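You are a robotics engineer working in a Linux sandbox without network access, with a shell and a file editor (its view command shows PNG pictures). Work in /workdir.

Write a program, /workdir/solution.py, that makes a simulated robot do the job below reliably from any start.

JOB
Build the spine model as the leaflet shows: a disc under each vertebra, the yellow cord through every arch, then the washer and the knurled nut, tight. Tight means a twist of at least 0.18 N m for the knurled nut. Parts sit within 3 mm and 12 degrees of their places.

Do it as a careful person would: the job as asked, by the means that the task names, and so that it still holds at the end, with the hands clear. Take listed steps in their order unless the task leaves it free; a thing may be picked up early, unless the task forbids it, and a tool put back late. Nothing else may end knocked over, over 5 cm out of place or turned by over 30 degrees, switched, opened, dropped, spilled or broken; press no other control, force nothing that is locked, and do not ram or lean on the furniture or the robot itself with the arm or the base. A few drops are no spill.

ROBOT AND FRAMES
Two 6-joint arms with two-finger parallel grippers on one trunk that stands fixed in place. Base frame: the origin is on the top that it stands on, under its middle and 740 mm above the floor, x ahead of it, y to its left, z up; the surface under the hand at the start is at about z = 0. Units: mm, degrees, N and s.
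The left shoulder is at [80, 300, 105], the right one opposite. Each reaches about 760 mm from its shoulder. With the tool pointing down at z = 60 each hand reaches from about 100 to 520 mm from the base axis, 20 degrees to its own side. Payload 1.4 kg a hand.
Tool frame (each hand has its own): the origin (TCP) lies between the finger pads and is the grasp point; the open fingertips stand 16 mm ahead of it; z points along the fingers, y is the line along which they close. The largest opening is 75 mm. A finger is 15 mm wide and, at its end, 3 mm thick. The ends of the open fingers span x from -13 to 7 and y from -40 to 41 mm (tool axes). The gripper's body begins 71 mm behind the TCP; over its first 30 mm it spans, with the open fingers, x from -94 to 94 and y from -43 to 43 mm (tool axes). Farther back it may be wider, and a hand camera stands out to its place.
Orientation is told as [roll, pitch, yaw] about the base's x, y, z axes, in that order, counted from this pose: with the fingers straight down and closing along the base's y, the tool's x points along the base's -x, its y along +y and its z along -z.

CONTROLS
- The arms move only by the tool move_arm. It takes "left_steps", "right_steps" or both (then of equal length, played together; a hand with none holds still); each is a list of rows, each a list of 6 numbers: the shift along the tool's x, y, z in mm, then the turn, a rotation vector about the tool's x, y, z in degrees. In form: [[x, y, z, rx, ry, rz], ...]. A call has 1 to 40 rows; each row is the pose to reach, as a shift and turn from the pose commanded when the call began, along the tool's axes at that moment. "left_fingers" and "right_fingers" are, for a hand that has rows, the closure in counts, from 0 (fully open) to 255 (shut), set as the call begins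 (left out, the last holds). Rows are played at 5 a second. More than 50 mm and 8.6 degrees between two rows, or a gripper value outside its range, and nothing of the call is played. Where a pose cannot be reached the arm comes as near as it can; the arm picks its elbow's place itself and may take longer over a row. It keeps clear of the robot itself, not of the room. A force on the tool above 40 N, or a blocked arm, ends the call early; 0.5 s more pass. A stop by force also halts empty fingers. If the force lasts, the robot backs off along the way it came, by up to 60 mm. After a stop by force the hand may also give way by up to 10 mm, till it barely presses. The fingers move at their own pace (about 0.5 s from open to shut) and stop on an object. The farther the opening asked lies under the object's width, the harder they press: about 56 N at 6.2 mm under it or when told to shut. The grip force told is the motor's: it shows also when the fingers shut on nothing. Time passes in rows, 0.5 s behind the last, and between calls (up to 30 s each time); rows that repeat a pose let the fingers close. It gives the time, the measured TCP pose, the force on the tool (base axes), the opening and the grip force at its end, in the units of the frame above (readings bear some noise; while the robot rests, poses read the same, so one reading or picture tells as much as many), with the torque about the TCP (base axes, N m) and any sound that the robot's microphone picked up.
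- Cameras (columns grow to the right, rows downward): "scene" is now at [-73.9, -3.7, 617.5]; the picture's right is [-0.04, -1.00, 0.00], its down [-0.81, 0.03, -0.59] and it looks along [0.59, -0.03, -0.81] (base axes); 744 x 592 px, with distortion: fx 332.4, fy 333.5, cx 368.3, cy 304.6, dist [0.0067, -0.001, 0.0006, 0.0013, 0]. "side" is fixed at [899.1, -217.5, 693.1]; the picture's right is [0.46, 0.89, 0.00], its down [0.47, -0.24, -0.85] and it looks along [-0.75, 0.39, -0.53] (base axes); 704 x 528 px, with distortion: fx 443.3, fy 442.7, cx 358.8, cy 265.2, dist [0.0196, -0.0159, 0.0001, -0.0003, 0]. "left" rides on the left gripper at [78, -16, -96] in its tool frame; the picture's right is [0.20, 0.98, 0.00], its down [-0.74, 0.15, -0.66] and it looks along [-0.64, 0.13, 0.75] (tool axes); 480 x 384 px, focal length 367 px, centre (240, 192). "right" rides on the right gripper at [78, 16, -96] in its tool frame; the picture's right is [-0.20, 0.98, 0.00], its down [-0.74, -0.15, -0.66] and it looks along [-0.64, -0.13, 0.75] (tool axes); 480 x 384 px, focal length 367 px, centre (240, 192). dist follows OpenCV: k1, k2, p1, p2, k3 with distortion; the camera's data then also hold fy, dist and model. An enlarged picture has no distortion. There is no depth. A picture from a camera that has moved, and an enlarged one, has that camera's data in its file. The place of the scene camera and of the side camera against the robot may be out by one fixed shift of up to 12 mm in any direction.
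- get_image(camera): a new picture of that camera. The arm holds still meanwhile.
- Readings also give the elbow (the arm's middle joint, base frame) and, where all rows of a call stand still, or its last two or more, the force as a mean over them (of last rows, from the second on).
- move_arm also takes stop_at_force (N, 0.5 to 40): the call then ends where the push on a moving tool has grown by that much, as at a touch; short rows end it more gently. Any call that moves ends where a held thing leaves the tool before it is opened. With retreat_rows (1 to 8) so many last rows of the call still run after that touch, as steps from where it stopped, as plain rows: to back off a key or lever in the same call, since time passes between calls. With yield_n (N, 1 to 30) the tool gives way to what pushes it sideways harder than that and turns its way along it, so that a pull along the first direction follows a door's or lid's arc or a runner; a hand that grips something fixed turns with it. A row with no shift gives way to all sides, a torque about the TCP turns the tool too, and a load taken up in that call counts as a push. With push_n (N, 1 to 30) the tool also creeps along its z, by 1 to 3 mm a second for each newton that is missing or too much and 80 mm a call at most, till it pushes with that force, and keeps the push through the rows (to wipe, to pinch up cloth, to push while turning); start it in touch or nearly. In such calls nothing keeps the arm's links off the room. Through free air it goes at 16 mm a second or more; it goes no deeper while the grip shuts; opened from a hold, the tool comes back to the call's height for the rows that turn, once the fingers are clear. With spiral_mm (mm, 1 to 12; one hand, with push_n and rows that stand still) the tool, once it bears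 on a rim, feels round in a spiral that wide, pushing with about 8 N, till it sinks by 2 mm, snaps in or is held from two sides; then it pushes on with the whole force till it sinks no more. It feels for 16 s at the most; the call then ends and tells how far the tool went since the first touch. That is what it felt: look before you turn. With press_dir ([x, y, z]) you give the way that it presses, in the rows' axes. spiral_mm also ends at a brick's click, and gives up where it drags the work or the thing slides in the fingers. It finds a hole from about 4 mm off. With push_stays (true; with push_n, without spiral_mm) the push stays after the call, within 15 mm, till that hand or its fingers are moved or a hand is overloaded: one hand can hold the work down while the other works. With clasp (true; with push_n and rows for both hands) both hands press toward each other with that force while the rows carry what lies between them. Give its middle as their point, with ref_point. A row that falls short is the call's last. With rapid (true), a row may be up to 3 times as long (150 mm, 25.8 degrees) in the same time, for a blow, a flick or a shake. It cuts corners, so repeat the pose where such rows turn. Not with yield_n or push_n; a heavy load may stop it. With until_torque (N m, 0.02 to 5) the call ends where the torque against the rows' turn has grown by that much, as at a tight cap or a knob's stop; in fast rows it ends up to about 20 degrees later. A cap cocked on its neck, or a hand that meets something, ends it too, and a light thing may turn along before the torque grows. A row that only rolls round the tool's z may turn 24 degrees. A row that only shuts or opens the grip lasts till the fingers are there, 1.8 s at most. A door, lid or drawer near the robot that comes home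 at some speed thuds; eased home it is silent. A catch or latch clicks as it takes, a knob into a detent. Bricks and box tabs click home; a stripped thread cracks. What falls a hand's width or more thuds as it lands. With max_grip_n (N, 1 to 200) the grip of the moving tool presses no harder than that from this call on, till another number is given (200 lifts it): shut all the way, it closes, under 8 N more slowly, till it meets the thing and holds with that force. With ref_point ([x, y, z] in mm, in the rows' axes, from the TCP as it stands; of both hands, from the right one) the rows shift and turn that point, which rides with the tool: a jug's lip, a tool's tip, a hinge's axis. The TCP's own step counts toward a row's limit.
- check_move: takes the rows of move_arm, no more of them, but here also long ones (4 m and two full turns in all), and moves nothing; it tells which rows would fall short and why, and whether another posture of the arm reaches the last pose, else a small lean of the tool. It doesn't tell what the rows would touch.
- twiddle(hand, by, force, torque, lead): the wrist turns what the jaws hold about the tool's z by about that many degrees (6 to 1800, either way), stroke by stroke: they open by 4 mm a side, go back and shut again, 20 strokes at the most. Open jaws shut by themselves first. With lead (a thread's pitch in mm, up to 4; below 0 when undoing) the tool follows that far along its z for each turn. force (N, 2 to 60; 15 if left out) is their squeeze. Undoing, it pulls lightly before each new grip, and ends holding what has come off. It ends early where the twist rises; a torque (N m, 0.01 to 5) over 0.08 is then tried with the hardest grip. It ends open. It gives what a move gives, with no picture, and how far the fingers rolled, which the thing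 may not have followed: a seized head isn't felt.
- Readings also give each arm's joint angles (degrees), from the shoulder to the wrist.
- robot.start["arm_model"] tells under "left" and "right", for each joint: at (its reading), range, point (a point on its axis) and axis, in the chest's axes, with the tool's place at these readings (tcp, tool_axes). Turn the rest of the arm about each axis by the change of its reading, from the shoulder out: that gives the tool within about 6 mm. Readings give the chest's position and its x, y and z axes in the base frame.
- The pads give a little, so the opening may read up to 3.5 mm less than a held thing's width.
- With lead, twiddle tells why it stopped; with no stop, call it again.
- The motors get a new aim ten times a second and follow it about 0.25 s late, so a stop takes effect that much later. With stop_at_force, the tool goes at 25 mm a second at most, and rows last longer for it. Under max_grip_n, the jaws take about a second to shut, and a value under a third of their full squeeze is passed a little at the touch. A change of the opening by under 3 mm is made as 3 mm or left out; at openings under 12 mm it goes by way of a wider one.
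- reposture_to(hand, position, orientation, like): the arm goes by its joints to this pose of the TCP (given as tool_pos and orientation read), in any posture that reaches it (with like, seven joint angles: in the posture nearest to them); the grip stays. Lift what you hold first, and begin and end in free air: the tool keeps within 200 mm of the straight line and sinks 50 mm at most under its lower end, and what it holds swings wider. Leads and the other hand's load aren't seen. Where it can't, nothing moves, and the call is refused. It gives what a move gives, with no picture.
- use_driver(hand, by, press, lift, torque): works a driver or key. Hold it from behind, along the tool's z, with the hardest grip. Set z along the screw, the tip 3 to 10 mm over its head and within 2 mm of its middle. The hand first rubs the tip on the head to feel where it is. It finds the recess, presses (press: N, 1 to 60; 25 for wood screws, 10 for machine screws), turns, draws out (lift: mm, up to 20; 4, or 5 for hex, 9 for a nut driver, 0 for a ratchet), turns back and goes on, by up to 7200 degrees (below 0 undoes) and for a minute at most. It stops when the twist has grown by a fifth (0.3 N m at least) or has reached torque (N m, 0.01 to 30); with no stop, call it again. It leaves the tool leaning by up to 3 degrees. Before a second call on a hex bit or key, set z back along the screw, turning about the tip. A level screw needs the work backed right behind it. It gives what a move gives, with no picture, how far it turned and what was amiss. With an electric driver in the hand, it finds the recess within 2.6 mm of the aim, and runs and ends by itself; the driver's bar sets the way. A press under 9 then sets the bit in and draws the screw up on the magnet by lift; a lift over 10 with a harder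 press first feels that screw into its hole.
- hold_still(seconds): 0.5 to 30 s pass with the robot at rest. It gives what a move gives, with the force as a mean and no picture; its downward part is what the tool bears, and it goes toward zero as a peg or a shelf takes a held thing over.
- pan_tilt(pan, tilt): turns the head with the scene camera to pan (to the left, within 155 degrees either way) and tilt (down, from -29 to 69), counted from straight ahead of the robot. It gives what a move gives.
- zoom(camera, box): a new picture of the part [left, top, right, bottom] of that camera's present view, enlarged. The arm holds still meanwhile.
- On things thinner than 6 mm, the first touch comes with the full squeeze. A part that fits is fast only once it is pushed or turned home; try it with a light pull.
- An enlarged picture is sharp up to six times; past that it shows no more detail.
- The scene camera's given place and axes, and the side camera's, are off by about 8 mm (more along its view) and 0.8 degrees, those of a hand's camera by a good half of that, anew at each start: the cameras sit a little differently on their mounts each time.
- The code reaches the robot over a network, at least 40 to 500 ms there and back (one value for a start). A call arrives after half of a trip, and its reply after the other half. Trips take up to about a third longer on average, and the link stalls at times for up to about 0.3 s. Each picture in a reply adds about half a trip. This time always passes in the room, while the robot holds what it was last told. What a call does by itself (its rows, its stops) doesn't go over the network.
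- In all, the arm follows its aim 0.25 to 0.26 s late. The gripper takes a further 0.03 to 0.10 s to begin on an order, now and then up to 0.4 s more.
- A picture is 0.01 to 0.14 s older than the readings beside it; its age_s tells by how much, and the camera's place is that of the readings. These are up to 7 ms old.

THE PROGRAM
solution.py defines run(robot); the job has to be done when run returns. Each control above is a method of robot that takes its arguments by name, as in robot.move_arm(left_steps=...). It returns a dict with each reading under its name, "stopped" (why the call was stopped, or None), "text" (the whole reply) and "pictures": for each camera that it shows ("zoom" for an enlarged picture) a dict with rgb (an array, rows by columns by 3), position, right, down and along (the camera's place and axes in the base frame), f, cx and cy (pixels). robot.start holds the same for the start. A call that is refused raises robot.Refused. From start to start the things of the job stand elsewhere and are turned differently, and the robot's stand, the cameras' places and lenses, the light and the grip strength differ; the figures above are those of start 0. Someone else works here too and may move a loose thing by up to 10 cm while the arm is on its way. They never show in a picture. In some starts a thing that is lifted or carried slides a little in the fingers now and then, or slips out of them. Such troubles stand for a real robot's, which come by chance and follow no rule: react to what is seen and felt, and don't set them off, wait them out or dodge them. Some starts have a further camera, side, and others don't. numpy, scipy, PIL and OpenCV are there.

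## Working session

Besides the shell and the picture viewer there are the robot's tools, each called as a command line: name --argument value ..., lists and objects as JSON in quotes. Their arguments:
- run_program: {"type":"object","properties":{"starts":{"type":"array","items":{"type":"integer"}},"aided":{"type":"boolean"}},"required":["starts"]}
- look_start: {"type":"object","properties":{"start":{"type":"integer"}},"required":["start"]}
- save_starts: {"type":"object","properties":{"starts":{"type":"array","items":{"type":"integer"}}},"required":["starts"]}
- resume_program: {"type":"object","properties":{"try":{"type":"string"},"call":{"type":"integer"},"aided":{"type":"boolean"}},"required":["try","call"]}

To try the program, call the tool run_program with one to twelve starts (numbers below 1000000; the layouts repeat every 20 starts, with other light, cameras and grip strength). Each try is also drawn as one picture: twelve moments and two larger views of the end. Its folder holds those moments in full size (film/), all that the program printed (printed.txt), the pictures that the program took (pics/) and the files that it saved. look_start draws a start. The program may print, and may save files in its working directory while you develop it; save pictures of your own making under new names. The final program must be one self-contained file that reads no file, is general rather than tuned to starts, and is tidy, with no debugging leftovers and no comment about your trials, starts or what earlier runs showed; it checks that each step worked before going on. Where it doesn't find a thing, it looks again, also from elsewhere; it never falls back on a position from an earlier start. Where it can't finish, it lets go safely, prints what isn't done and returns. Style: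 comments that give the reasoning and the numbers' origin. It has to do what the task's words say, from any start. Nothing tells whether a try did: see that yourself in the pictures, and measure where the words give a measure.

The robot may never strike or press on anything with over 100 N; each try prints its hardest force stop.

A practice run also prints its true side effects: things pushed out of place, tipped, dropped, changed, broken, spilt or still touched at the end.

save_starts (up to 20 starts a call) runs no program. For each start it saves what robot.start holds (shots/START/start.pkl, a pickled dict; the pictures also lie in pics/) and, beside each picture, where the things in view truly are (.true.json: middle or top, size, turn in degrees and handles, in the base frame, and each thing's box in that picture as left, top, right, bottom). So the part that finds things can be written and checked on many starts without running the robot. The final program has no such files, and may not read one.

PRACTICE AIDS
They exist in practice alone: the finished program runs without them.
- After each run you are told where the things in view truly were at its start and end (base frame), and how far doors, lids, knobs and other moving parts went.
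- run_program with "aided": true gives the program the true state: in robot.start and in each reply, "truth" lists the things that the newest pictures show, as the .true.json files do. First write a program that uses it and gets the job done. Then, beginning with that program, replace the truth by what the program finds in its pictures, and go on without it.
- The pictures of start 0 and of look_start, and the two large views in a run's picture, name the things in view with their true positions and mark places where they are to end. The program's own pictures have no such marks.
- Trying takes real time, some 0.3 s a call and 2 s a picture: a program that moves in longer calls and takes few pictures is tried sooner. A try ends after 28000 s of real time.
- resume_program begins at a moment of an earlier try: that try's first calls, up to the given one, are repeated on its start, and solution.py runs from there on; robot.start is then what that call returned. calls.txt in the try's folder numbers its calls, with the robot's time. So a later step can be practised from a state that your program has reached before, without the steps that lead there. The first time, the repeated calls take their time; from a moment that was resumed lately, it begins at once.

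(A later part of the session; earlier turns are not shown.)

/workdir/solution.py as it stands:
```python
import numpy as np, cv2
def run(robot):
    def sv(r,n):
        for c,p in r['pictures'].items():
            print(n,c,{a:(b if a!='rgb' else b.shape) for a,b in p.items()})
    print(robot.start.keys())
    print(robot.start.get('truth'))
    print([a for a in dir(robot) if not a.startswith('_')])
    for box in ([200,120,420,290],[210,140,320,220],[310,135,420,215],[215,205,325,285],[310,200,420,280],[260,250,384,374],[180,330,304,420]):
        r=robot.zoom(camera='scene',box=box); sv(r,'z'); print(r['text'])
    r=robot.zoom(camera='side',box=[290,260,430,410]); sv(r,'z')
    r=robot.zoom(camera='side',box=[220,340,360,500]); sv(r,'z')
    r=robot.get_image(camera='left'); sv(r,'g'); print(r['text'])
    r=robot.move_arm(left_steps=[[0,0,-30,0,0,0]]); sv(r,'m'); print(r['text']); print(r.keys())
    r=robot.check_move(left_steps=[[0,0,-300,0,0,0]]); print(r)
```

View /workdir/runs/002_start0/film.png

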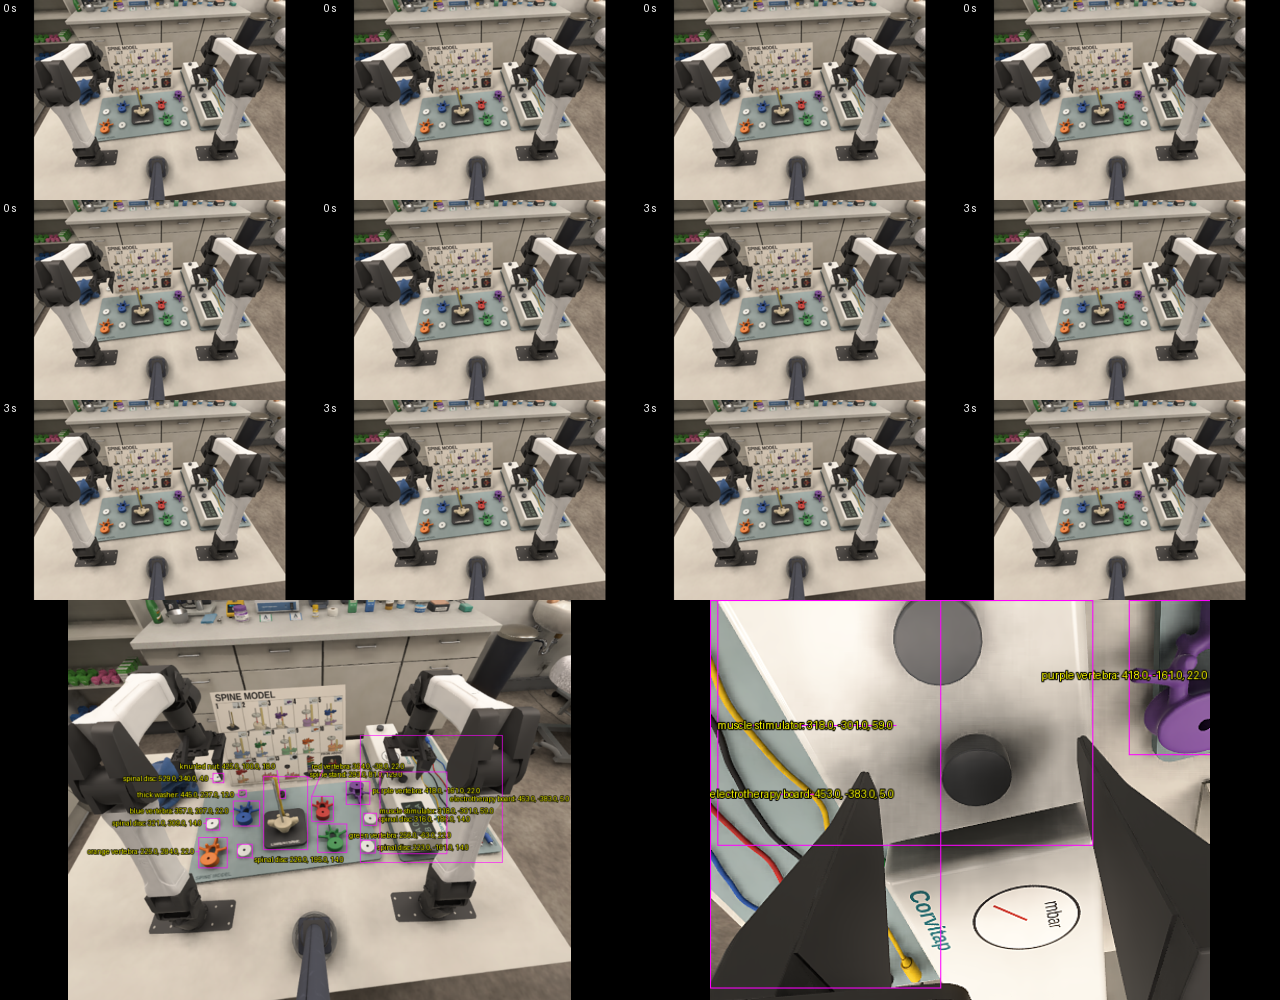

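```bash
cd /workdir; cat > mont.py <<'E'
import sys,cv2,numpy as np
def mont(files,out,cols=2,w=None,label=True):
    ims=[cv2.imread(f) if isinstance(f,str) else f for f in files]
    if w is None: w=max(i.shape[1] for i in ims)
    ims=[cv2.resize(i,(w,int(i.shape[0]*w/i.shape[1])),interpolation=cv2.INTER_AREA if w<i.shape[1] else cv2.INTER_CUBIC) for i in ims]
    if label:
        for i,f in zip(ims,files):
            if isinstance(f,str): cv2.putText(i,f.split('/')[-1][:-4],(3,13),0,0.45,(0,255,255),1)
    h=max(i.shape[0] for i in ims)
    rows=(len(ims)+cols-1)//cols
    M=np.zeros((rows*h,cols*w,3),np.uint8)
    for k,i in enumerate(ims): M[k//cols*h:k//cols*h+i.shape[0],k%cols*w:k%cols*w+w]=i
    cv2.imwrite(out,M)
if __name__=='__main__':
    mont(sys.argv[4:],sys.argv[1],int(sys.argv[2]),int(sys.argv[3]))
E
P=runs/002_start0/pics; python3 mont.py /tmp/a.png 2 744 $P/00[2345]_zoom.png;  python3 mont.py /tmp/b.png 2 744 $P/00[6789]_zoom.png
```

```text
(no output)
```

View /tmp/a.png

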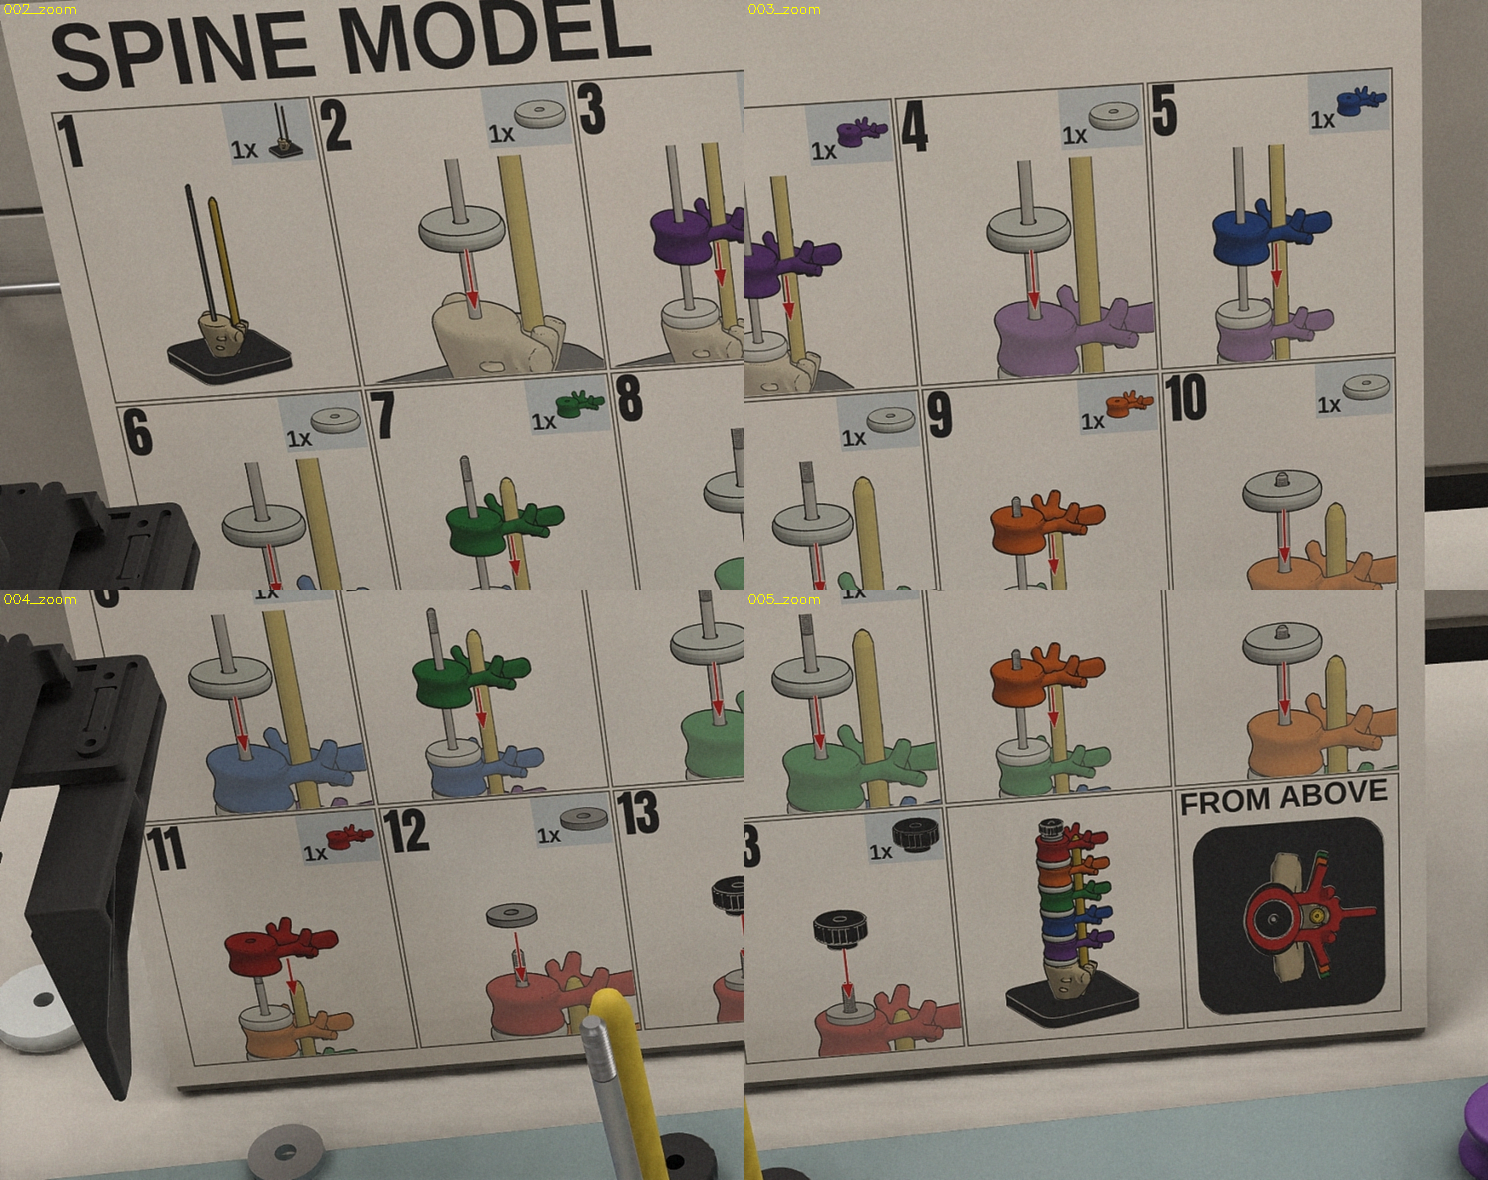

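View /tmp/b.png

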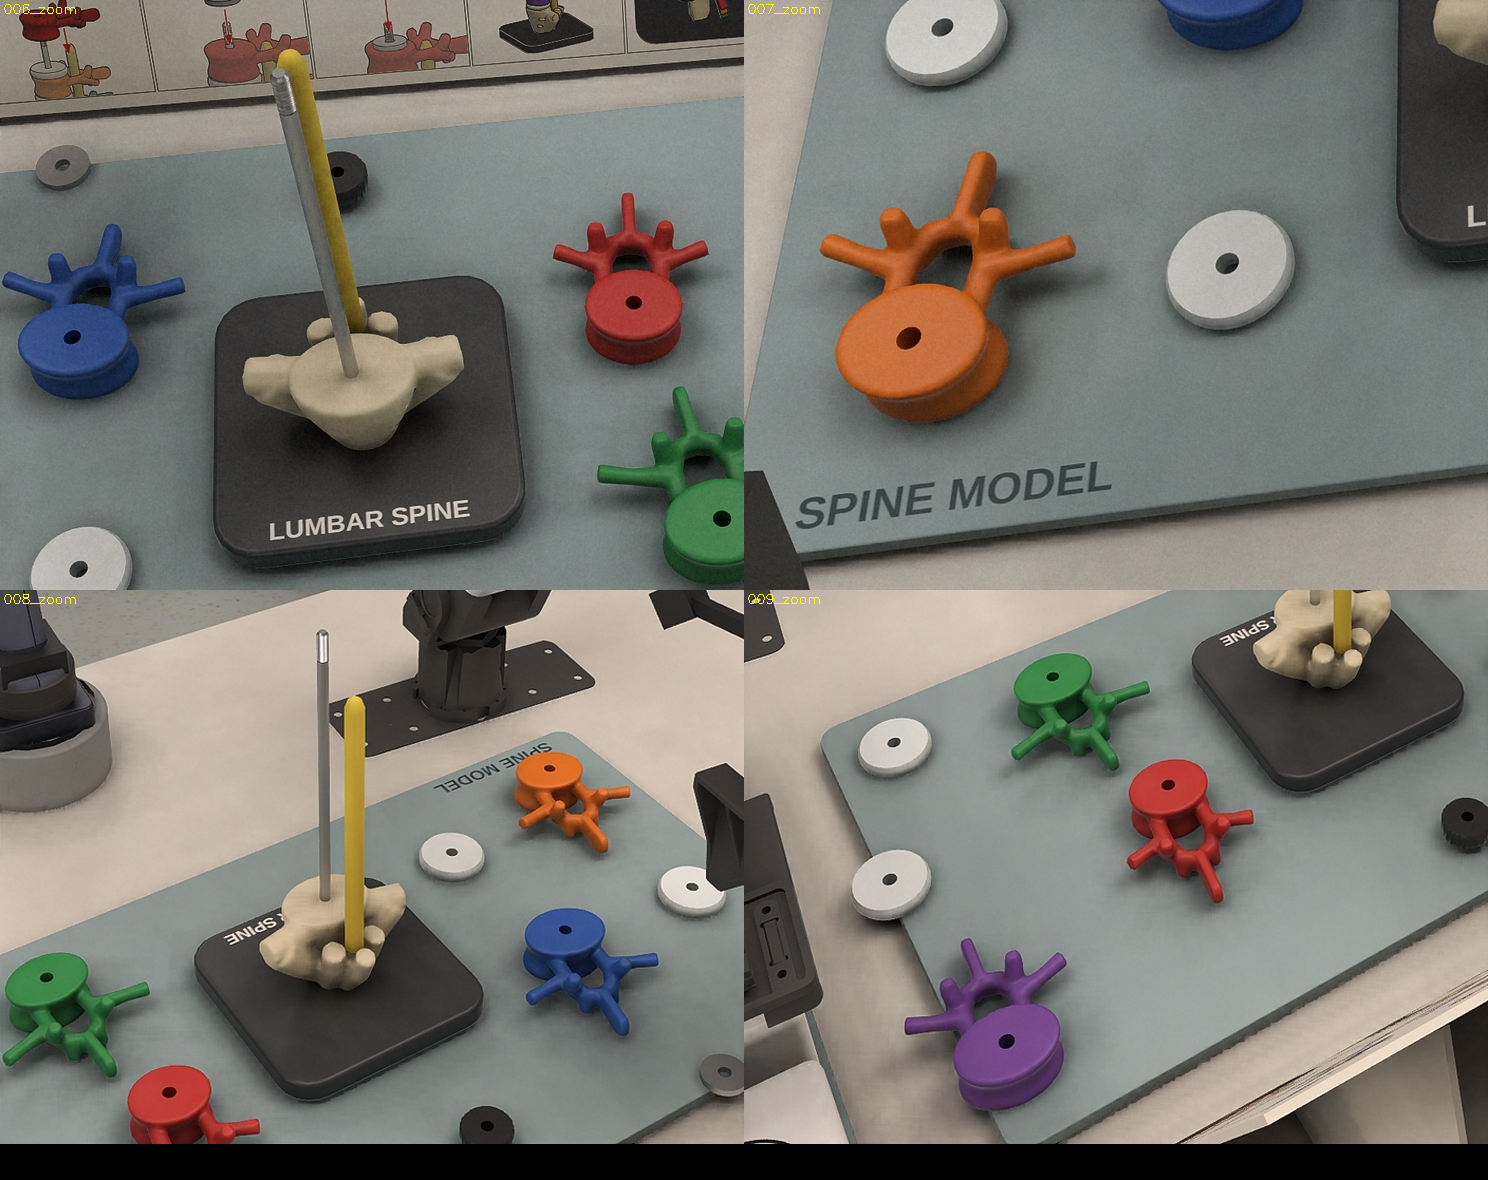

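```bash
cd /workdir; cat > kin.py <<'E'
import numpy as np, pickle
from scipy.spatial.transform import Rotation as Rot
R0=np.diag([-1.,1,-1])
def ori(rpy): return Rot.from_euler('xyz',rpy,degrees=True).as_matrix()@R0
def att(tilt,az): return ori([0,-tilt,az])
class Kin:
    def __init__(s,m,chest):
        k=[0,1,3,4,5,6]
        s.q0=np.array(m['at'])[k]; s.lim=np.array(m['range'])[k]
        s.p=np.array(m['point'])[k]+chest; s.a=np.array(m['axis'])[k]; s.a/=np.linalg.norm(s.a,axis=1)[:,None]
        s.t=np.array(m['tcp'])+chest; s.R=Rot.from_matrix(np.array(m['tool_axes']).T).as_matrix()
    def fk(s,q):
        R=np.eye(3);t=np.zeros(3);P=[];A=[]
        for p,a,d in zip(s.p,s.a,np.radians(q-s.q0)):
            P.append(R@p+t);A.append(R@a)
            r=Rot.from_rotvec(a*d).as_matrix()
            t=t+R@(p-r@p);R=R@r
        return R@s.t+t,R@s.R,np.array(P),np.array(A)
    def ik(s,p,R,q=None):
        q=s.q0.copy() if q is None else q.copy()
        for i in range(60):
            t,r,P,A=s.fk(q)
            e=np.r_[p-t,200*Rot.from_matrix(R@r.T).as_rotvec()]
            if np.abs(e).max()<0.01: break
            J=np.vstack([np.cross(A,t-P).T,200*A.T])
            d=np.degrees(np.linalg.solve(J.T@J+25*np.eye(6),J.T@e))
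            q+=d*min(1,15/np.abs(d).max())
        m=min((q-s.lim[:,0]).min(),(s.lim[:,1]-q).min())
        return q,(m if np.abs(e).max()<0.5 else -99)
if __name__=='__main__':
    s=pickle.load(open('shots/0/start.pkl','rb'))
    K=Kin(s['arm_model']['left'],np.array(s['chest position']))
    for pos in ([320,0,285],[350,-35,285],[290,80,285],[320,0,240],[320,0,80]):
        print(pos)
        print('az  ',' '.join('%4d'%a for a in range(-140,61,10)))
        for tilt in (15,20,25,30,35,40,50,60,75):
            print('%3d '%tilt,' '.join('%4d'%K.ik(np.array(pos,float),att(tilt,az))[1] for az in range(-140,61,10)))
E
python3 kin.py
```

```text
[320, 0, 285]
az   -140 -130 -120 -110 -100  -90  -80  -70  -60  -50  -40  -30  -20  -10    0   10   20   30   40   50   60
 15   -99  -99  -99  -99  -99  -99  -99  -99  -99  -99  -99  -99  -99  -99  -99  -99  -99  -99  -99  -99  -99
 20   -99  -99  -99  -99  -99  -99  -99  -99  -99  -99  -99  -99  -99  -99  -99  -99  -99  -99  -99  -99  -99
 25   -99  -99  -99  -99  -99  -99  -99  -99  -99  -99  -99  -99  -99  -99  -99  -99  -99  -99  -99  -99  -99
 30   -99  -99  -99  -99  -99  -99  -11   -4   -1    0   -1   -4  -10  -99  -99  -99  -99  -99  -99  -99  -99
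 35   -99  -99  -99  -99  -99   -5    1    6    9   10   10    7    2   -4  -19  -99  -99  -99  -99  -99  -99
 40   -99  -99  -99  -99   -7    3   11   16   19   20   19   16   12    5   -5  -99  -99  -99  -99  -99  -99
 50   -99  -99  -99   -9    7   19   27   33   36   37   36   33   28   21   10   -5  -99  -99  -99  -99  -99
 60   -99  -99  -28    1   21   35   44   49   52   53   52   50   45   37   24    5  -20  -99  -99  -99  -99
 75   -99  -99  -27   14   21   31   43   56   60   59   59   59   45   33   23   15  -18  -99  -99  -99  -99
[350, -35, 285]
az   -140 -130 -120 -110 -100  -90  -80  -70  -60  -50  -40  -30  -20  -10    0   10   20   30   40   50   60
 15   -99  -99  -99  -99  -99  -99  -99  -99  -99  -99  -99  -99  -99  -99  -99  -99  -99  -99  -99  -99  -99
 20   -99  -99  -99  -99  -99  -99  -99  -99  -99  -99  -99  -99  -99  -99  -99  -99  -99  -99  -99  -99  -99
 25   -99  -99  -99  -99  -99  -99  -99  -99  -99  -99  -99  -99  -99  -99  -99  -99  -99  -99  -99  -99  -99
 30   -99  -99  -99  -99  -99  -99  -99  -99  -99  -99  -99  -99  -99  -99  -99  -99  -99  -99  -99  -99  -99
 35   -99  -99  -99  -99  -99  -99  -99  -99   -5    0   -3  -99  -99  -99  -99  -99  -99  -99  -99  -99  -99
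 40   -99  -99  -99  -99  -99  -99    3   10   14   16   15   11    5  -99  -99  -99  -99  -99  -99  -99  -99
 50   -99  -99  -99  -99    1   16   26   32   35   36   35   32   27   18    4  -99  -99  -99  -99  -99  -99
 60   -99  -99  -99   -3   20   35   44   50   53   54   53   51   45   37   23    2  -99  -99  -99  -99  -99
 75   -99  -99  -99   15   23   33   45   58   67   66   67   60   47   35   25   16  -23  -99  -99  -99  -99
[290, 80, 285]
az   -140 -130 -120 -110 -100  -90  -80  -70  -60  -50  -40  -30  -20  -10    0   10   20   30   40   50   60
 15   -99  -99  -99  -34  -29  -25  -23  -21  -19  -18  -18  -19  -20  -22  -25  -28  -32  -39  -99  -99  -99
 20   -99  -99  -35  -28  -22  -18  -14  -12  -10   -9   -9  -10  -11  -14  -17  -21  -26  -33  -99  -99  -99
 25   -99  -99  -32  -24  -17  -12   -8   -4   -2   -1   -1   -2   -4   -7  -11  -16  -22  -30  -42  -99  -99
 30   -99  -99  -30  -21  -13   -7   -2    1    4    6    6    5    2    0   -5  -11  -19  -28  -40  -99  -99
 35   -99  -45  -29  -18   -9   -2    3    8   11   13   13   12    9    5    0   -7  -16  -26  -39  -99  -99
 40   -99  -43  -28  -16   -6    2    9   14   18   20   20   18   15   11    4   -3  -14  -25  -39  -99  -99
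 50   -99  -45  -29  -13    0   11   21   27   31   33   33   32   28   22   14    3  -10  -25  -41  -99  -99
 60   -99  -50  -32  -13    5   22   33   41   45   47   47   46   42   35   25   10   -8  -27  -46  -99  -99
 75   -76  -63  -47  -21   14   20   30   44   52   50   50   51   47   34   22   15  -12  -42  -60  -73  -99
[320, 0, 240]
az   -140 -130 -120 -110 -100  -90  -80  -70  -60  -50  -40  -30  -20  -10    0   10   20   30   40   50   60
 15   -99  -99  -99  -99  -99  -99  -99  -99  -99  -99  -99  -99  -99  -99  -99  -99  -99  -99  -99  -99  -99
 20   -99  -99  -99  -99  -22  -13   -9   -6   -4   -3   -4   -5   -8  -12  -20  -99  -99  -99  -99  -99  -99
 25   -99  -99  -99  -18   -9   -3    1    4    6    6    6    4    1   -2   -8  -16  -99  -99  -99  -99  -99
 30   -99  -99  -27  -11   -2    4    9   12   15   15   15   13   10    5   -1   -9  -21  -99  -99  -99  -99
 35   -99  -99  -18   -5    3   11   16   20   23   24   23   21   17   12    5   -4  -16  -99  -99  -99  -99
 40   -99  -99  -15   -1    9   17   24   28   31   32   31   29   25   19   11    0  -12  -99  -99  -99  -99
 50   -99  -37  -10    6   20   31   38   43   46   47   47   44   39   32   22    9   -7  -29  -99  -99  -99
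 60   -99  -36   -8   14   32   42   51   59   62   63   62   60   53   43   35   18   -3  -30  -99  -99  -99
 75   -99  -51  -13   14   21   31   43   51   49   48   49   51   45   33   23   15   -5  -44  -99  -99  -99
[320, 0, 80]
az   -140 -130 -120 -110 -100  -90  -80  -70  -60  -50  -40  -30  -20  -10    0   10   20   30   40   50   60
 15    14   17   20   22   25   27   29   30   31   31   31   31   29   28   25   23   20   17   14   11    8
 20    13   17   22   26   29   33   35   37   38   39   39   38   36   33   30   26   22   18   13    9    5
 25    11   17   23   29   34   38   42   44   46   46   46   44   42   39   35   30   24   18   12    7    1
 30    10   17   25   32   38   44   48   51   53   54   53   51   49   44   39   33   26   19   11    4   -2
 35     8   17   26   35   43   49   54   58   60   61   61   59   55   50   44   36   28   19   10    1   -7
 40     6   17   27   38   47   55   61   59   57   57   57   59   61   56   49   40   29   18    8   -2  -11
 50     0   14   29   40   44   50   52   48   46   45   46   48   51   51   45   40   32   17    2  -11  -23
 60    -9    8   28   29   34   42   42   38   35   34   35   37   41   43   36   30   28   12   -6  -22  -37
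 75   -31  -12   13   14   21   31   29   24   21   20   21   24   28   33   23   15   13   -8  -28  -45  -99
```

```bash
cd /workdir; cat > /tmp/r.py <<'E'
import sys; sys.path.insert(0,'/workdir')
from kin import *
s=pickle.load(open('shots/0/start.pkl','rb'))
K=Kin(s['arm_model']['left'],np.array(s['chest position']))
def best(pos,R):
    b=-99
    for j6 in (-100,100):
        q=K.q0.copy(); q[0]=45; q[5]=j6; q[3]=40
        b=max(b,K.ik(np.array(pos,float),R,q)[1])
    return b
for pos in ([320,0,285],[320,0,80],[300,130,25]):
    print(pos)
    print('az  ',' '.join('%4d'%a for a in range(-160,81,10)))
    for tilt in (30,40,50,60,75,90):
        print('%3d '%tilt,' '.join('%4d'%best(pos,att(-tilt,az+180)) for az in range(-160,81,10)))
print('vertical reach: z max by radius')
for r in range(120,620,40):
    print(r,[max([z for z in range(0,330,5) if K.ik(np.array([60+r,300,z],float),att(t,0))[1]>1] or [-1]) for t in (0,10,20,30,45)],[min([z for z in range(0,330,5) if K.ik(np.array([60+r,300,z],float),att(t,0))[1]>1] or [-1]) for t in (0,10,20,30,45)])
E
python3 /tmp/r.py
```

```text
[320, 0, 285]
az   -160 -150 -140 -130 -120 -110 -100  -90  -80  -70  -60  -50  -40  -30  -20  -10    0   10   20   30   40   50   60   70   80
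 30   -99  -99  -99  -99  -34  -14   -4  -10  -23  -35  -48  -60  -50  -38  -25  -12   -3  -12  -27  -99  -99  -99  -99  -99  -99
 40   -99  -99  -99  -99  -20   -5    3  -10  -24  -36  -48  -60  -51  -39  -26  -13    0   -3  -17  -99  -99  -99  -99  -99  -99
 50   -99  -99  -99  -42  -15    1    2  -12  -26  -39  -50  -61  -52  -41  -29  -15    0    4  -12  -33  -99  -99  -99  -99  -99
 60   -99  -99  -99  -36  -12    9    0  -17  -31  -42  -52  -61  -54  -44  -33  -20   -4   13   -8  -31  -99  -99  -99  -99  -99
 75   -99  -99  -99  -45  -15   13  -16  -34  -44  -51  -56  -61  -57  -52  -46  -36  -20    8   -9  -40  -99  -99  -99  -99  -57
 90   -61  -61  -61  -62  -61  -61  -61  -61  -61  -61  -61  -61  -61  -61  -61  -61  -61  -61  -61  -61  -62  -62  -62  -62  -62
[320, 0, 80]
az   -160 -150 -140 -130 -120 -110 -100  -90  -80  -70  -60  -50  -40  -30  -20  -10    0   10   20   30   40   50   60   70   80
 30    -7    1   10   19   26   14    2  -10  -23  -35  -48  -60  -50  -38  -25  -12    0   12   24   21   12    3   -5  -15  -99
 40   -16   -4    7   18   30   16    3  -10  -24  -36  -48  -60  -51  -39  -26  -13    0   14   27   20    9   -2  -14  -99  -99
 50   -28  -12    1   16   31   18    2  -12  -26  -39  -50  -61  -52  -41  -29  -15    0   15   31   19    4   -9  -25  -99  -99
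 60   -99  -22   -5   11   28   19    0  -17  -31  -42  -52  -61  -54  -44  -33  -20   -4   15   28   15   -2  -19  -43  -99  -99
 75   -99  -42  -24   -4   14   13  -16  -34  -44  -51  -56  -61  -57  -52  -46  -36  -20    8   13    0  -20  -38  -99  -99  -57
 90   -61  -61  -52  -43  -36  -61  -61  -61  -61  -61  -61  -61  -61  -61  -61  -61  -61  -61  -34  -41  -50  -61  -62  -62  -62
[300, 130, 25]
az   -160 -150 -140 -130 -120 -110 -100  -90  -80  -70  -60  -50  -40  -30  -20  -10    0   10   20   30   40   50   60   70   80
 30    11   16   21   27   33   38   26   14    1  -11  -25  -40  -55  -54  -39  -25  -10    2   15   27   38   33   27   21   16
 40     3    9   15   23   31   40   32   18    4  -10  -25  -40  -55  -54  -39  -24   -9    5   19   32   39   30   22   15    8
 50    -5    1    8   16   26   37   37   22    6  -10  -26  -41  -55  -54  -40  -25   -9    7   23   38   37   25   16    8    0
 60   -14   -7    0    9   20   32   29   26    5  -14  -30  -44  -56  -55  -43  -29  -13    6   27   29   32   19    8    0   -7
 75   -28  -21  -14   -5    4   18   15   13   -6  -30  -43  -52  -64  -64  -51  -42  -29   -4   13   16   17    3   -6  -14  -22
 90   -41  -36  -30  -25  -19  -13   -7  -61  -61  -61  -67  -75  -80  -80  -75  -66  -61  -61   -1   -8  -14  -19  -25  -31  -36
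vertical reach: z max by radius
120 [150, 175, 200, 235, 300] [0, 0, 0, 0, 35]
160 [165, 195, 225, 265, 325] [0, 0, 0, 0, 0]
200 [170, 205, 245, 285, 325] [0, 0, 0, 0, 0]
240 [175, 210, 250, 295, 325] [0, 0, 0, 0, 0]
280 [165, 210, 255, 300, 325] [0, 0, 0, 0, 0]
320 [155, 205, 250, 300, 325] [0, 0, 0, 0, 0]
360 [135, 190, 240, 290, 325] [0, 0, 0, 0, 0]
400 [105, 170, 225, 280, 325] [0, 0, 0, 0, 0]
440 [60, 135, 200, 255, 325] [0, 0, 0, 0, 0]
480 [-1, 85, 160, 225, 305] [-1, 0, 0, 0, 0]
520 [-1, -1, 100, 175, 270] [-1, -1, 0, 0, 0]
560 [-1, -1, -1, 115, 230] [-1, -1, -1, 0, 0]
600 [-1, -1, -1, 10, 170] [-1, -1, -1, 0, 0]
```

```bash
cd /workdir; cat > xlib.py <<'E'
import numpy as np, cv2, pickle, time
from scipy.spatial.transform import Rotation as Rot
R0=np.diag([-1.,1,-1])
np.set_printoptions(precision=2,suppress=True,linewidth=200)
def ori(rpy): return Rot.from_euler('xyz',rpy,degrees=True).as_matrix()@R0
def att(tilt,az): return ori([0,-tilt,az])
def rv(R): return Rot.from_matrix(R).as_rotvec(degrees=True)
def vr(v): return Rot.from_rotvec(v,degrees=True).as_matrix()
class X:
    def __init__(s,robot):
        s.robot=robot; s.r=robot.start; s.cmd={h:s.pose(h) for h in ('left','right')}; s.log=[]
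    def pose(s,h): return np.array(s.r[h+'_tool_pos']),ori(s.r[h+'_orientation'])
    def go(s,h,p=None,R=None,step=35,turn=7,fingers=None,hold=0,quiet=False,**kw):
        p0,Ra=s.cmd[h]
        p=p0 if p is None else np.array(p,float); R=Ra if R is None else R
        d=Ra.T@(p-p0); w=rv(Ra.T@R)
        n=max(1,int(np.ceil(max(np.linalg.norm(d)/step,np.linalg.norm(w)/turn))))
        rows=[list(np.r_[d,w]*(i+1)/n) for i in range(n)]; rows+=[rows[-1]]*hold
        if fingers is not None: kw[h+'_fingers']=int(fingers)
        s.r=s.robot.move_arm(**{h+'_steps':rows},**kw)
        s.cmd[h]=(p,R)
        pm,Rm=s.pose(h)
        if s.r['stopped']: s.cmd[h]=(pm,Rm); print('STOP',s.r['stopped'])
        if not quiet: print('go',h,'t%.0f'%s.r['clock'],p,'err',pm-p,rv(Rm@R.T),'F',s.r[h+'_force'],'w',s.r[h+'_width'],'q',s.r[h+'_joint angles'])
        return s.r
    def pic(s,cam,box=None,tag=''):
        r=s.robot.get_image(camera=cam) if box is None else s.robot.zoom(camera=cam,box=[int(b) for b in box])
        p=dict(list(r['pictures'].values())[0]); p['cam']=cam; p['tag']=tag; p['truth']=r.get('truth'); p['read']={k:v for k,v in s.r.items() if k not in('pictures','truth','text')}
        s.log.append(p); return p
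    def around(s,cam,P,half,tag=''):
        if cam in('left','right'):
            p,R=s.pose(cam); sg=-1 if cam=='left' else 1
            c=dict(position=p+R@[78,16*sg,-96],right=R@[-.2*sg,.98,0],down=R@[-.74,-.15*sg,-.66],along=R@[-.64,-.13*sg,.75],f=367,cx=240,cy=192)
        else: c=s.robot.start['pictures'][cam]
        d=np.array(P)-c['position']; z=d@c['along']; u=c['cx']+c['f']*(d@c['right'])/z; v=c['cy']+c['f']*(d@c['down'])/z
        k=half*c['f']/z
        return s.pic(cam,[u-k*1.25,v-k,u+k*1.25,v+k],tag)
    def save(s): pickle.dump(s.log,open('log.pkl','wb'))
    def thing(s,name,near=None):
        t=[t for t in s.robot.start['truth'] if name in t['name']]
        if near is not None: t.sort(key=lambda a:np.linalg.norm(np.array(a['centre'][:2])-near[:2]))
        return t[0]
E
cat > e1.py <<'E'
def run(robot):
    x=X(robot)
    x.go('left',[330,300,165])
    x.pic('left',tag='open')
    for f in (80,130,180,255):
        x.go('left',fingers=f,hold=3); x.pic('left',tag='f%d'%f)
    x.go('left',fingers=0,hold=3)
    # hand seen from the side
    x.go('right',[330,-290,165])
    x.go('right',[300,-150,230],att(50,80))
    x.go('left',[330,200,200],att(45,0))
    x.pic('right'); x.around('right',[270,200,250],130); x.around('side',[270,200,250],130); x.around('scene',[270,200,250],130)
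    x.go('left',fingers=130,hold=3)
    x.around('right',[310,200,220],70)
    x.go('left',[300,180,200],att(80,-70))
    x.pic('right'); x.around('right',[280,230,200],100); x.around('side',[280,230,200],100); x.around('scene',[280,230,200],100)
    x.go('left',[300,230,150],att(0,0),fingers=0)
    x.around('right',[300,230,210],110);x.around('scene',[300,230,210],110); x.around('side',[300,230,210],110)
    x.go('right',[330,-250,165],att(0,0))
    # parts from above
    for n in ('blue','orange'):
        c=np.array(x.thing(n)['centre'])
        x.go('left',[c[0]-10,c[1]+10,110],att(-35,0))
        x.around('left',c,55,n)
    for n in ('green','red','purple'):
        c=np.array(x.thing(n)['centre'])
        x.go('right',[c[0]-10,c[1]-10,130],att(-35,0))
        x.around('right',c,55,n)
    x.save()
E
cat xlib.py e1.py > solution.py
```

```text
(no output)
```

run_program --starts '[3]' --aided true

```text
start 3: the program crashed; ended at 20 s after 16 calls; force stops 0; side effects: none; picture: runs/003_start3/film.png
truly, at the start (base frame, mm): spine stand middle [294.0, 6.0, 129.0], turned -82.0 degrees; spinal disc middle [267.0, 107.0, 14.0], turned 101.0 degrees; purple vertebra middle [431.0, -187.0, 22.0], turned -72.0 degrees; spinal disc middle [311.0, 236.0, 14.0], turned -82.0 degrees; blue vertebra middle [351.0, 136.0, 22.0], turned -92.0 degrees; spinal disc middle [434.0, 169.0, 14.0], turned 12.0 degrees; green vertebra middle [263.0, -139.0, 22.0], turned -77.0 degrees; spinal disc middle [235.0, -239.0, 14.0], turned -82.0 degrees; orange vertebra middle [215.0, 206.0, 22.0], turned -90.0 degrees; spinal disc middle [324.0, -224.0, 14.0], turned -82.0 degrees; red vertebra middle [370.0, -109.0, 22.0], turned -88.0 degrees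; thick washer middle [415.0, 99.0, 12.0], turned -82.0 degrees; knurled nut middle [435.0, -40.0, 18.0], turned -82.0 degrees; muscle stimulator middle [330.0, -374.0, 59.0], turned 6.0 degrees; blue shorts middle [455.0, 449.0, 33.0], its own corners (two of the hem, then the upper outer ends) [[507.0, 446.0, 1.0], [487.0, 564.0, 1.0], [378.0, 565.0, 5.0], [369.0, 414.0, 3.0]], the middle of its top edge [429.0, 525.0, 1.0], 19% lying open; green lead middle [468.0, -447.0, 13.0]
truly, at the end (base frame, mm): spine stand middle [294.0, 6.0, 129.0], turned -82.0 degrees; spinal disc middle [267.0, 107.0, 14.0], turned 101.0 degrees; purple vertebra middle [431.0, -187.0, 22.0], turned -72.0 degrees; spinal disc middle [311.0, 236.0, 14.0], turned -82.0 degrees; blue vertebra middle [351.0, 136.0, 22.0], turned -92.0 degrees; spinal disc middle [434.0, 169.0, 14.0], turned 12.0 degrees; green vertebra middle [263.0, -139.0, 22.0], turned -77.0 degrees; spinal disc middle [235.0, -239.0, 14.0], turned -82.0 degrees; orange vertebra middle [215.0, 206.0, 22.0], turned -90.0 degrees; spinal disc middle [324.0, -224.0, 14.0], turned -82.0 degrees; red vertebra middle [370.0, -109.0, 22.0], turned -88.0 degrees; thick washer middle [415.0, 99.0, 12.0], turned -82.0 degrees; knurled nut middle [435.0, -40.0, 18.0], turned -82.0 degrees; spine model board middle [312.0, 9.0, 5.0], turned -82.0 degrees; muscle stimulator middle [330.0, -374.0, 59.0], turned 6.0 degrees; blue shorts middle [455.0, 449.0, 33.0], its own corners (two of the hem, then the upper outer ends) [[507.0, 446.0, 1.0], [487.0, 564.0, 1.0], [378.0, 565.0, 5.0], [369.0, 414.0, 3.0]], the middle of its top edge [429.0, 525.0, 1.0], 19% lying open
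go left t1 [330. 300. 165.] err [ 4.2 -1.4 -3. ] [ 0.  -0.3  0.3] F [4.1, -0.4, 2.4] w 75.0 q [-0.1, 10.7, 0.0, 84.4, 84.9, 89.4, 0.2]
go left t3 [330. 300. 165.] err [ 2.9 -1.4 -3.1] [-0.1 -0.1  0. ] F [1.7, 0.2, 1.1] w 51.0 q [-0.1, 10.5, 0.0, 84.7, 85.0, 89.3, 0.0]
go left t6 [330. 300. 165.] err [ 2.7 -1.4 -3. ] [-0.1 -0.2  0. ] F [2.2, -0.6, 0.3] w 37.1 q [-0.1, 10.4, 0.0, 84.8, 84.9, 89.3, 0.0]
go left t8 [330. 300. 165.] err [ 2.7 -1.4 -2.9] [-0.1 -0.2  0. ] F [1.9, -0.8, 1.2] w 22.0 q [-0.1, 10.4, 0.0, 84.8, 84.9, 89.3, 0.0]
go left t10 [330. 300. 165.] err [ 2.7 -1.4 -2.9] [-0.1 -0.2  0. ] F [2.2, 0.6, 0.8] w 0.0 q [-0.1, 10.4, 0.0, 84.8, 84.9, 89.3, 0.0]
go left t12 [330. 300. 165.] err [ 2.7 -1.4 -2.9] [-0.1 -0.2  0. ] F [2.4, -0.9, 0.5] w 75.0 q [-0.1, 10.4, 0.0, 84.8, 84.9, 89.3, 0.0]
go right t13 [ 330. -290.  165.] err [ 5.  -0.4 -1.9] [-0.  -0.3  0.1] F [1.2, -0.1, -0.3] w 75.0 q [1.3, 11.7, 0.0, 83.1, 86.0, 89.4, 1.7]
go right t17 [ 300. -150.  230.] err [ 1.2 -1.7 -0.5] [-0.55  0.83 -0.66] F [3.0, -0.6, 2.7] w 75.0 q [13.0, -13.2, 0.0, 99.3, 69.3, 45.7, -55.9]
go left t19 [330. 200. 200.] err [-1.2 -0.4 -1. ] [ 0.29  0.6  -0.02] F [1.2, -0.4, 1.4] w 75.0 q [28.8, -23.3, 0.0, 113.9, 48.8, 109.8, 21.2]
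Traceback (most recent call last):
  File "solution.py", line 54, in run
    x.pic('right'); x.around('right',[270,200,250],130); x.around('side',[270,200,250],130); x.around('scene',[270,200,250],130)
                    ~~~~~~~~^^^^^^^^^^^^^^^^^^^^^^^^^^^
  File "solution.py", line 37, in around
    return s.pic(cam,[u-k*1.25,v-k,u+k*1.25,v+k],tag)
           ~~~~~^^^^^^^^^^^^^^^^^^^^^^^^^^^^^^^^^^^^^
  File "solution.py", line 27, in pic
    r=s.robot.get_image(camera=cam) if box is None else s.robot.zoom(camera=cam,box=[int(b) for b in box])
                                                        ~~~~~~~~~~~~^^^^^^^^^^^^^^^^^^^^^^^^^^^^^^^^^^^^^^
Refused: 489 is not a number from 0 to 480
```

```bash
cd /workdir; python3 - <<'E'
s=open('xlib.py').read()
s=s.replace("        return s.pic(cam,[u-k*1.25,v-k,u+k*1.25,v+k],tag)","""        H,W=s.robot.start['pictures'][cam]['rgb'].shape[:2]
        k=min(k,H/2-1,W/2.5-1); u=np.clip(u,k*1.25,W-k*1.25); v=np.clip(v,k,H-k)
        return s.pic(cam,[u-k*1.25,v-k,u+k*1.25,v+k],tag)""")
s=s.replace("class X:","""_out=open('out.txt','w')
def print(*a):
    _out.write(' '.join(str(b) for b in a)+'\\n'); _out.flush()
class X:""")
open('xlib.py','w').write(s)
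E
cat xlib.py e1.py > solution.py
```

```text
(no output)
```

run_program --starts '[3]' --aided true

```text
start 3: the program ran to its end; ended at 42 s after 40 calls; force stops 0; side effects: none; picture: runs/004_start3/film.png
truly, at the start (base frame, mm): spine stand middle [294.0, 6.0, 129.0], turned -82.0 degrees; spinal disc middle [267.0, 107.0, 14.0], turned 101.0 degrees; purple vertebra middle [431.0, -187.0, 22.0], turned -72.0 degrees; spinal disc middle [311.0, 236.0, 14.0], turned -82.0 degrees; blue vertebra middle [351.0, 136.0, 22.0], turned -92.0 degrees; spinal disc middle [434.0, 169.0, 14.0], turned 12.0 degrees; green vertebra middle [263.0, -139.0, 22.0], turned -77.0 degrees; spinal disc middle [235.0, -239.0, 14.0], turned -82.0 degrees; orange vertebra middle [215.0, 206.0, 22.0], turned -90.0 degrees; spinal disc middle [324.0, -224.0, 14.0], turned -82.0 degrees; red vertebra middle [370.0, -109.0, 22.0], turned -88.0 degrees; thick washer middle [415.0, 99.0, 12.0], turned -82.0 degrees; knurled nut middle [435.0, -40.0, 18.0], turned -82.0 degrees; muscle stimulator middle [330.0, -374.0, 59.0], turned 6.0 degrees; blue shorts middle [455.0, 449.0, 33.0], its own corners (two of the hem, then the upper outer ends) [[507.0, 446.0, 1.0], [487.0, 564.0, 1.0], [378.0, 565.0, 5.0], [369.0, 414.0, 3.0]], the middle of its top edge [429.0, 525.0, 1.0], 19% lying open; green lead middle [468.0, -447.0, 13.0]
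truly, at the end (base frame, mm): spine stand middle [294.0, 6.0, 129.0], turned -82.0 degrees; spinal disc middle [267.0, 107.0, 14.0], turned 101.0 degrees; purple vertebra middle [431.0, -187.0, 22.0], turned -72.0 degrees; spinal disc middle [311.0, 236.0, 14.0], turned -82.0 degrees; blue vertebra middle [351.0, 136.0, 22.0], turned -92.0 degrees; spinal disc middle [434.0, 169.0, 14.0], turned 12.0 degrees; green vertebra middle [263.0, -139.0, 22.0], turned -77.0 degrees; spinal disc middle [235.0, -239.0, 14.0], turned -82.0 degrees; orange vertebra middle [215.0, 206.0, 22.0], turned -90.0 degrees; spinal disc middle [324.0, -224.0, 14.0], turned -82.0 degrees; red vertebra middle [370.0, -109.0, 22.0], turned -88.0 degrees; thick washer middle [415.0, 99.0, 12.0], turned -82.0 degrees; knurled nut middle [435.0, -40.0, 18.0], turned -82.0 degrees; muscle stimulator middle [330.0, -374.0, 59.0], turned 6.0 degrees; spine model board middle [312.0, 9.0, 5.0], turned -82.0 degrees; green lead middle [468.0, -447.0, 13.0]
```

```bash
cd /workdir; R=$(ls -d runs/* | tail -1); tail -12 $R/out.txt; ls $R/pics/*.png | tr '\n' ' '
```

```text
go right t13 [ 330. -290.  165.] err [ 5.4 -0.2 -2.3] [-0.  -0.2  0.1] F [3.0, -0.7, 0.7] w 75.0 q [1.4, 11.9, 0.0, 83.0, 86.0, 89.3, 1.7]
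go right t17 [ 300. -150.  230.] err [ 1.9 -1.9 -1. ] [-0.5   1.09 -0.66] F [0.8, 0.0, 0.6] w 75.0 q [12.9, -12.9, 0.0, 99.2, 69.5, 45.6, -56.0]
go left t19 [330. 200. 200.] err [-1.3 -0.4 -0.7] [ 0.   0.6 -0.1] F [1.4, -0.3, 1.3] w 75.0 q [28.5, -23.4, 0.0, 114.0, 48.7, 109.4, 21.1]
go left t22 [330. 200. 200.] err [-0.8 -0.1 -0.3] [ 0.   0.4 -0.1] F [1.0, -0.9, 0.5] w 37.1 q [28.6, -23.4, 0.0, 114.0, 48.5, 109.6, 21.2]
go left t25 [300. 180. 200.] err [-1.  -1.  -3.4] [0.03 0.72 0.46] F [-0.5, -0.1, 0.5] w 37.1 q [-7.8, -32.4, 0.0, 138.6, 23.9, 16.2, -38.3]
go left t30 [300. 230. 150.] err [-0.9 -0.6 -0.4] [-0.7 -0.2 -0.2] F [-1.9, 0.6, -1.4] w 75.0 q [13.7, 4.1, 0.0, 94.7, 80.8, 89.4, 13.4]
go right t35 [ 330. -250.  165.] err [-0.7  3.1 -0.3] [ 0.8 -0.5  0.6] F [-2.5, -1.1, -0.6] w 75.0 q [9.3, 10.2, 0.0, 84.4, 84.9, 89.3, 8.7]
go left t36 [341. 146. 110.] err [-27.6  61.8  24.2] [  0.05 -25.8   -0.23] F [-1.8, 0.5, -1.6] w 75.0 q [16.0, 16.6, 0.0, 85.6, 86.6, 87.6, 15.6]
go left t38 [205. 216. 110.] err [-18.3  56.2 -29.3] [ -0.31 -24.     0.45] F [2.8, -0.9, 0.9] w 75.0 q [7.4, -10.6, 0.0, 127.2, 74.2, 88.2, 7.6]
go right t39 [ 253. -149.  130.] err [ 68.3 -88.3  28.8] [  0.3  -31.7    0.32] F [-0.2, -0.6, -0.1] w 75.0 q [11.2, 12.0, 0.0, 84.3, 86.9, 89.2, 10.9]
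go right t41 [ 360. -119.  130.] err [ -38.8 -117.4   28.4] [  0.15 -31.4    0.16] F [-2.6, -0.9, -1.6] w 75.0 q [11.3, 12.3, 0.0, 84.0, 87.2, 89.2, 11.2]
go right t42 [ 421. -197.  130.] err [-97.1 -40.9  28.3] [  0.1  -31.3   -0.03] F [-2.4, 0.8, -2.2] w 75.0 q [11.0, 12.9, 0.0, 83.3, 87.3, 89.2, 11.0]
runs/004_start3/pics/000_left.png runs/004_start3/pics/000_right.png runs/004_start3/pics/000_scene.png runs/004_start3/pics/000_side.png runs/004_start3/pics/002_left.png runs/004_start3/pics/004_left.png runs/004_start3/pics/007_left.png runs/004_start3/pics/009_left.png runs/004_start3/pics/011_left.png runs/004_start3/pics/018_right.png runs/004_start3/pics/019_zoom.png runs/004_start3/pics/020_zoom.png runs/004_start3/pics/021_zoom.png runs/004_start3/pics/023_zoom.png runs/004_start3/pics/026_right.png runs/004_start3/pics/027_zoom.png runs/004_start3/pics/028_zoom.png runs/004_start3/pics/029_zoom.png runs/004_start3/pics/032_zoom.png runs/004_start3/pics/033_zoom.png runs/004_start3/pics/034_zoom.png runs/004_start3/pics/038_zoom.png runs/004_start3/pics/040_zoom.png runs/004_start3/pics/042_zoom.png runs/004_start3/pics/044_zoom.png runs/004_start3/pics/047_zoom.png 
```

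```bash
cd /workdir; P=runs/004_start3/pics; python3 mont.py /tmp/a.png 3 480 $P/002_left.png $P/007_left.png $P/011_left.png $P/018_right.png $P/019_zoom.png $P/020_zoom.png $P/021_zoom.png $P/023_zoom.png $P/026_right.png $P/028_zoom.png $P/032_zoom.png $P/034_zoom.png
```

```text
(no output)
```

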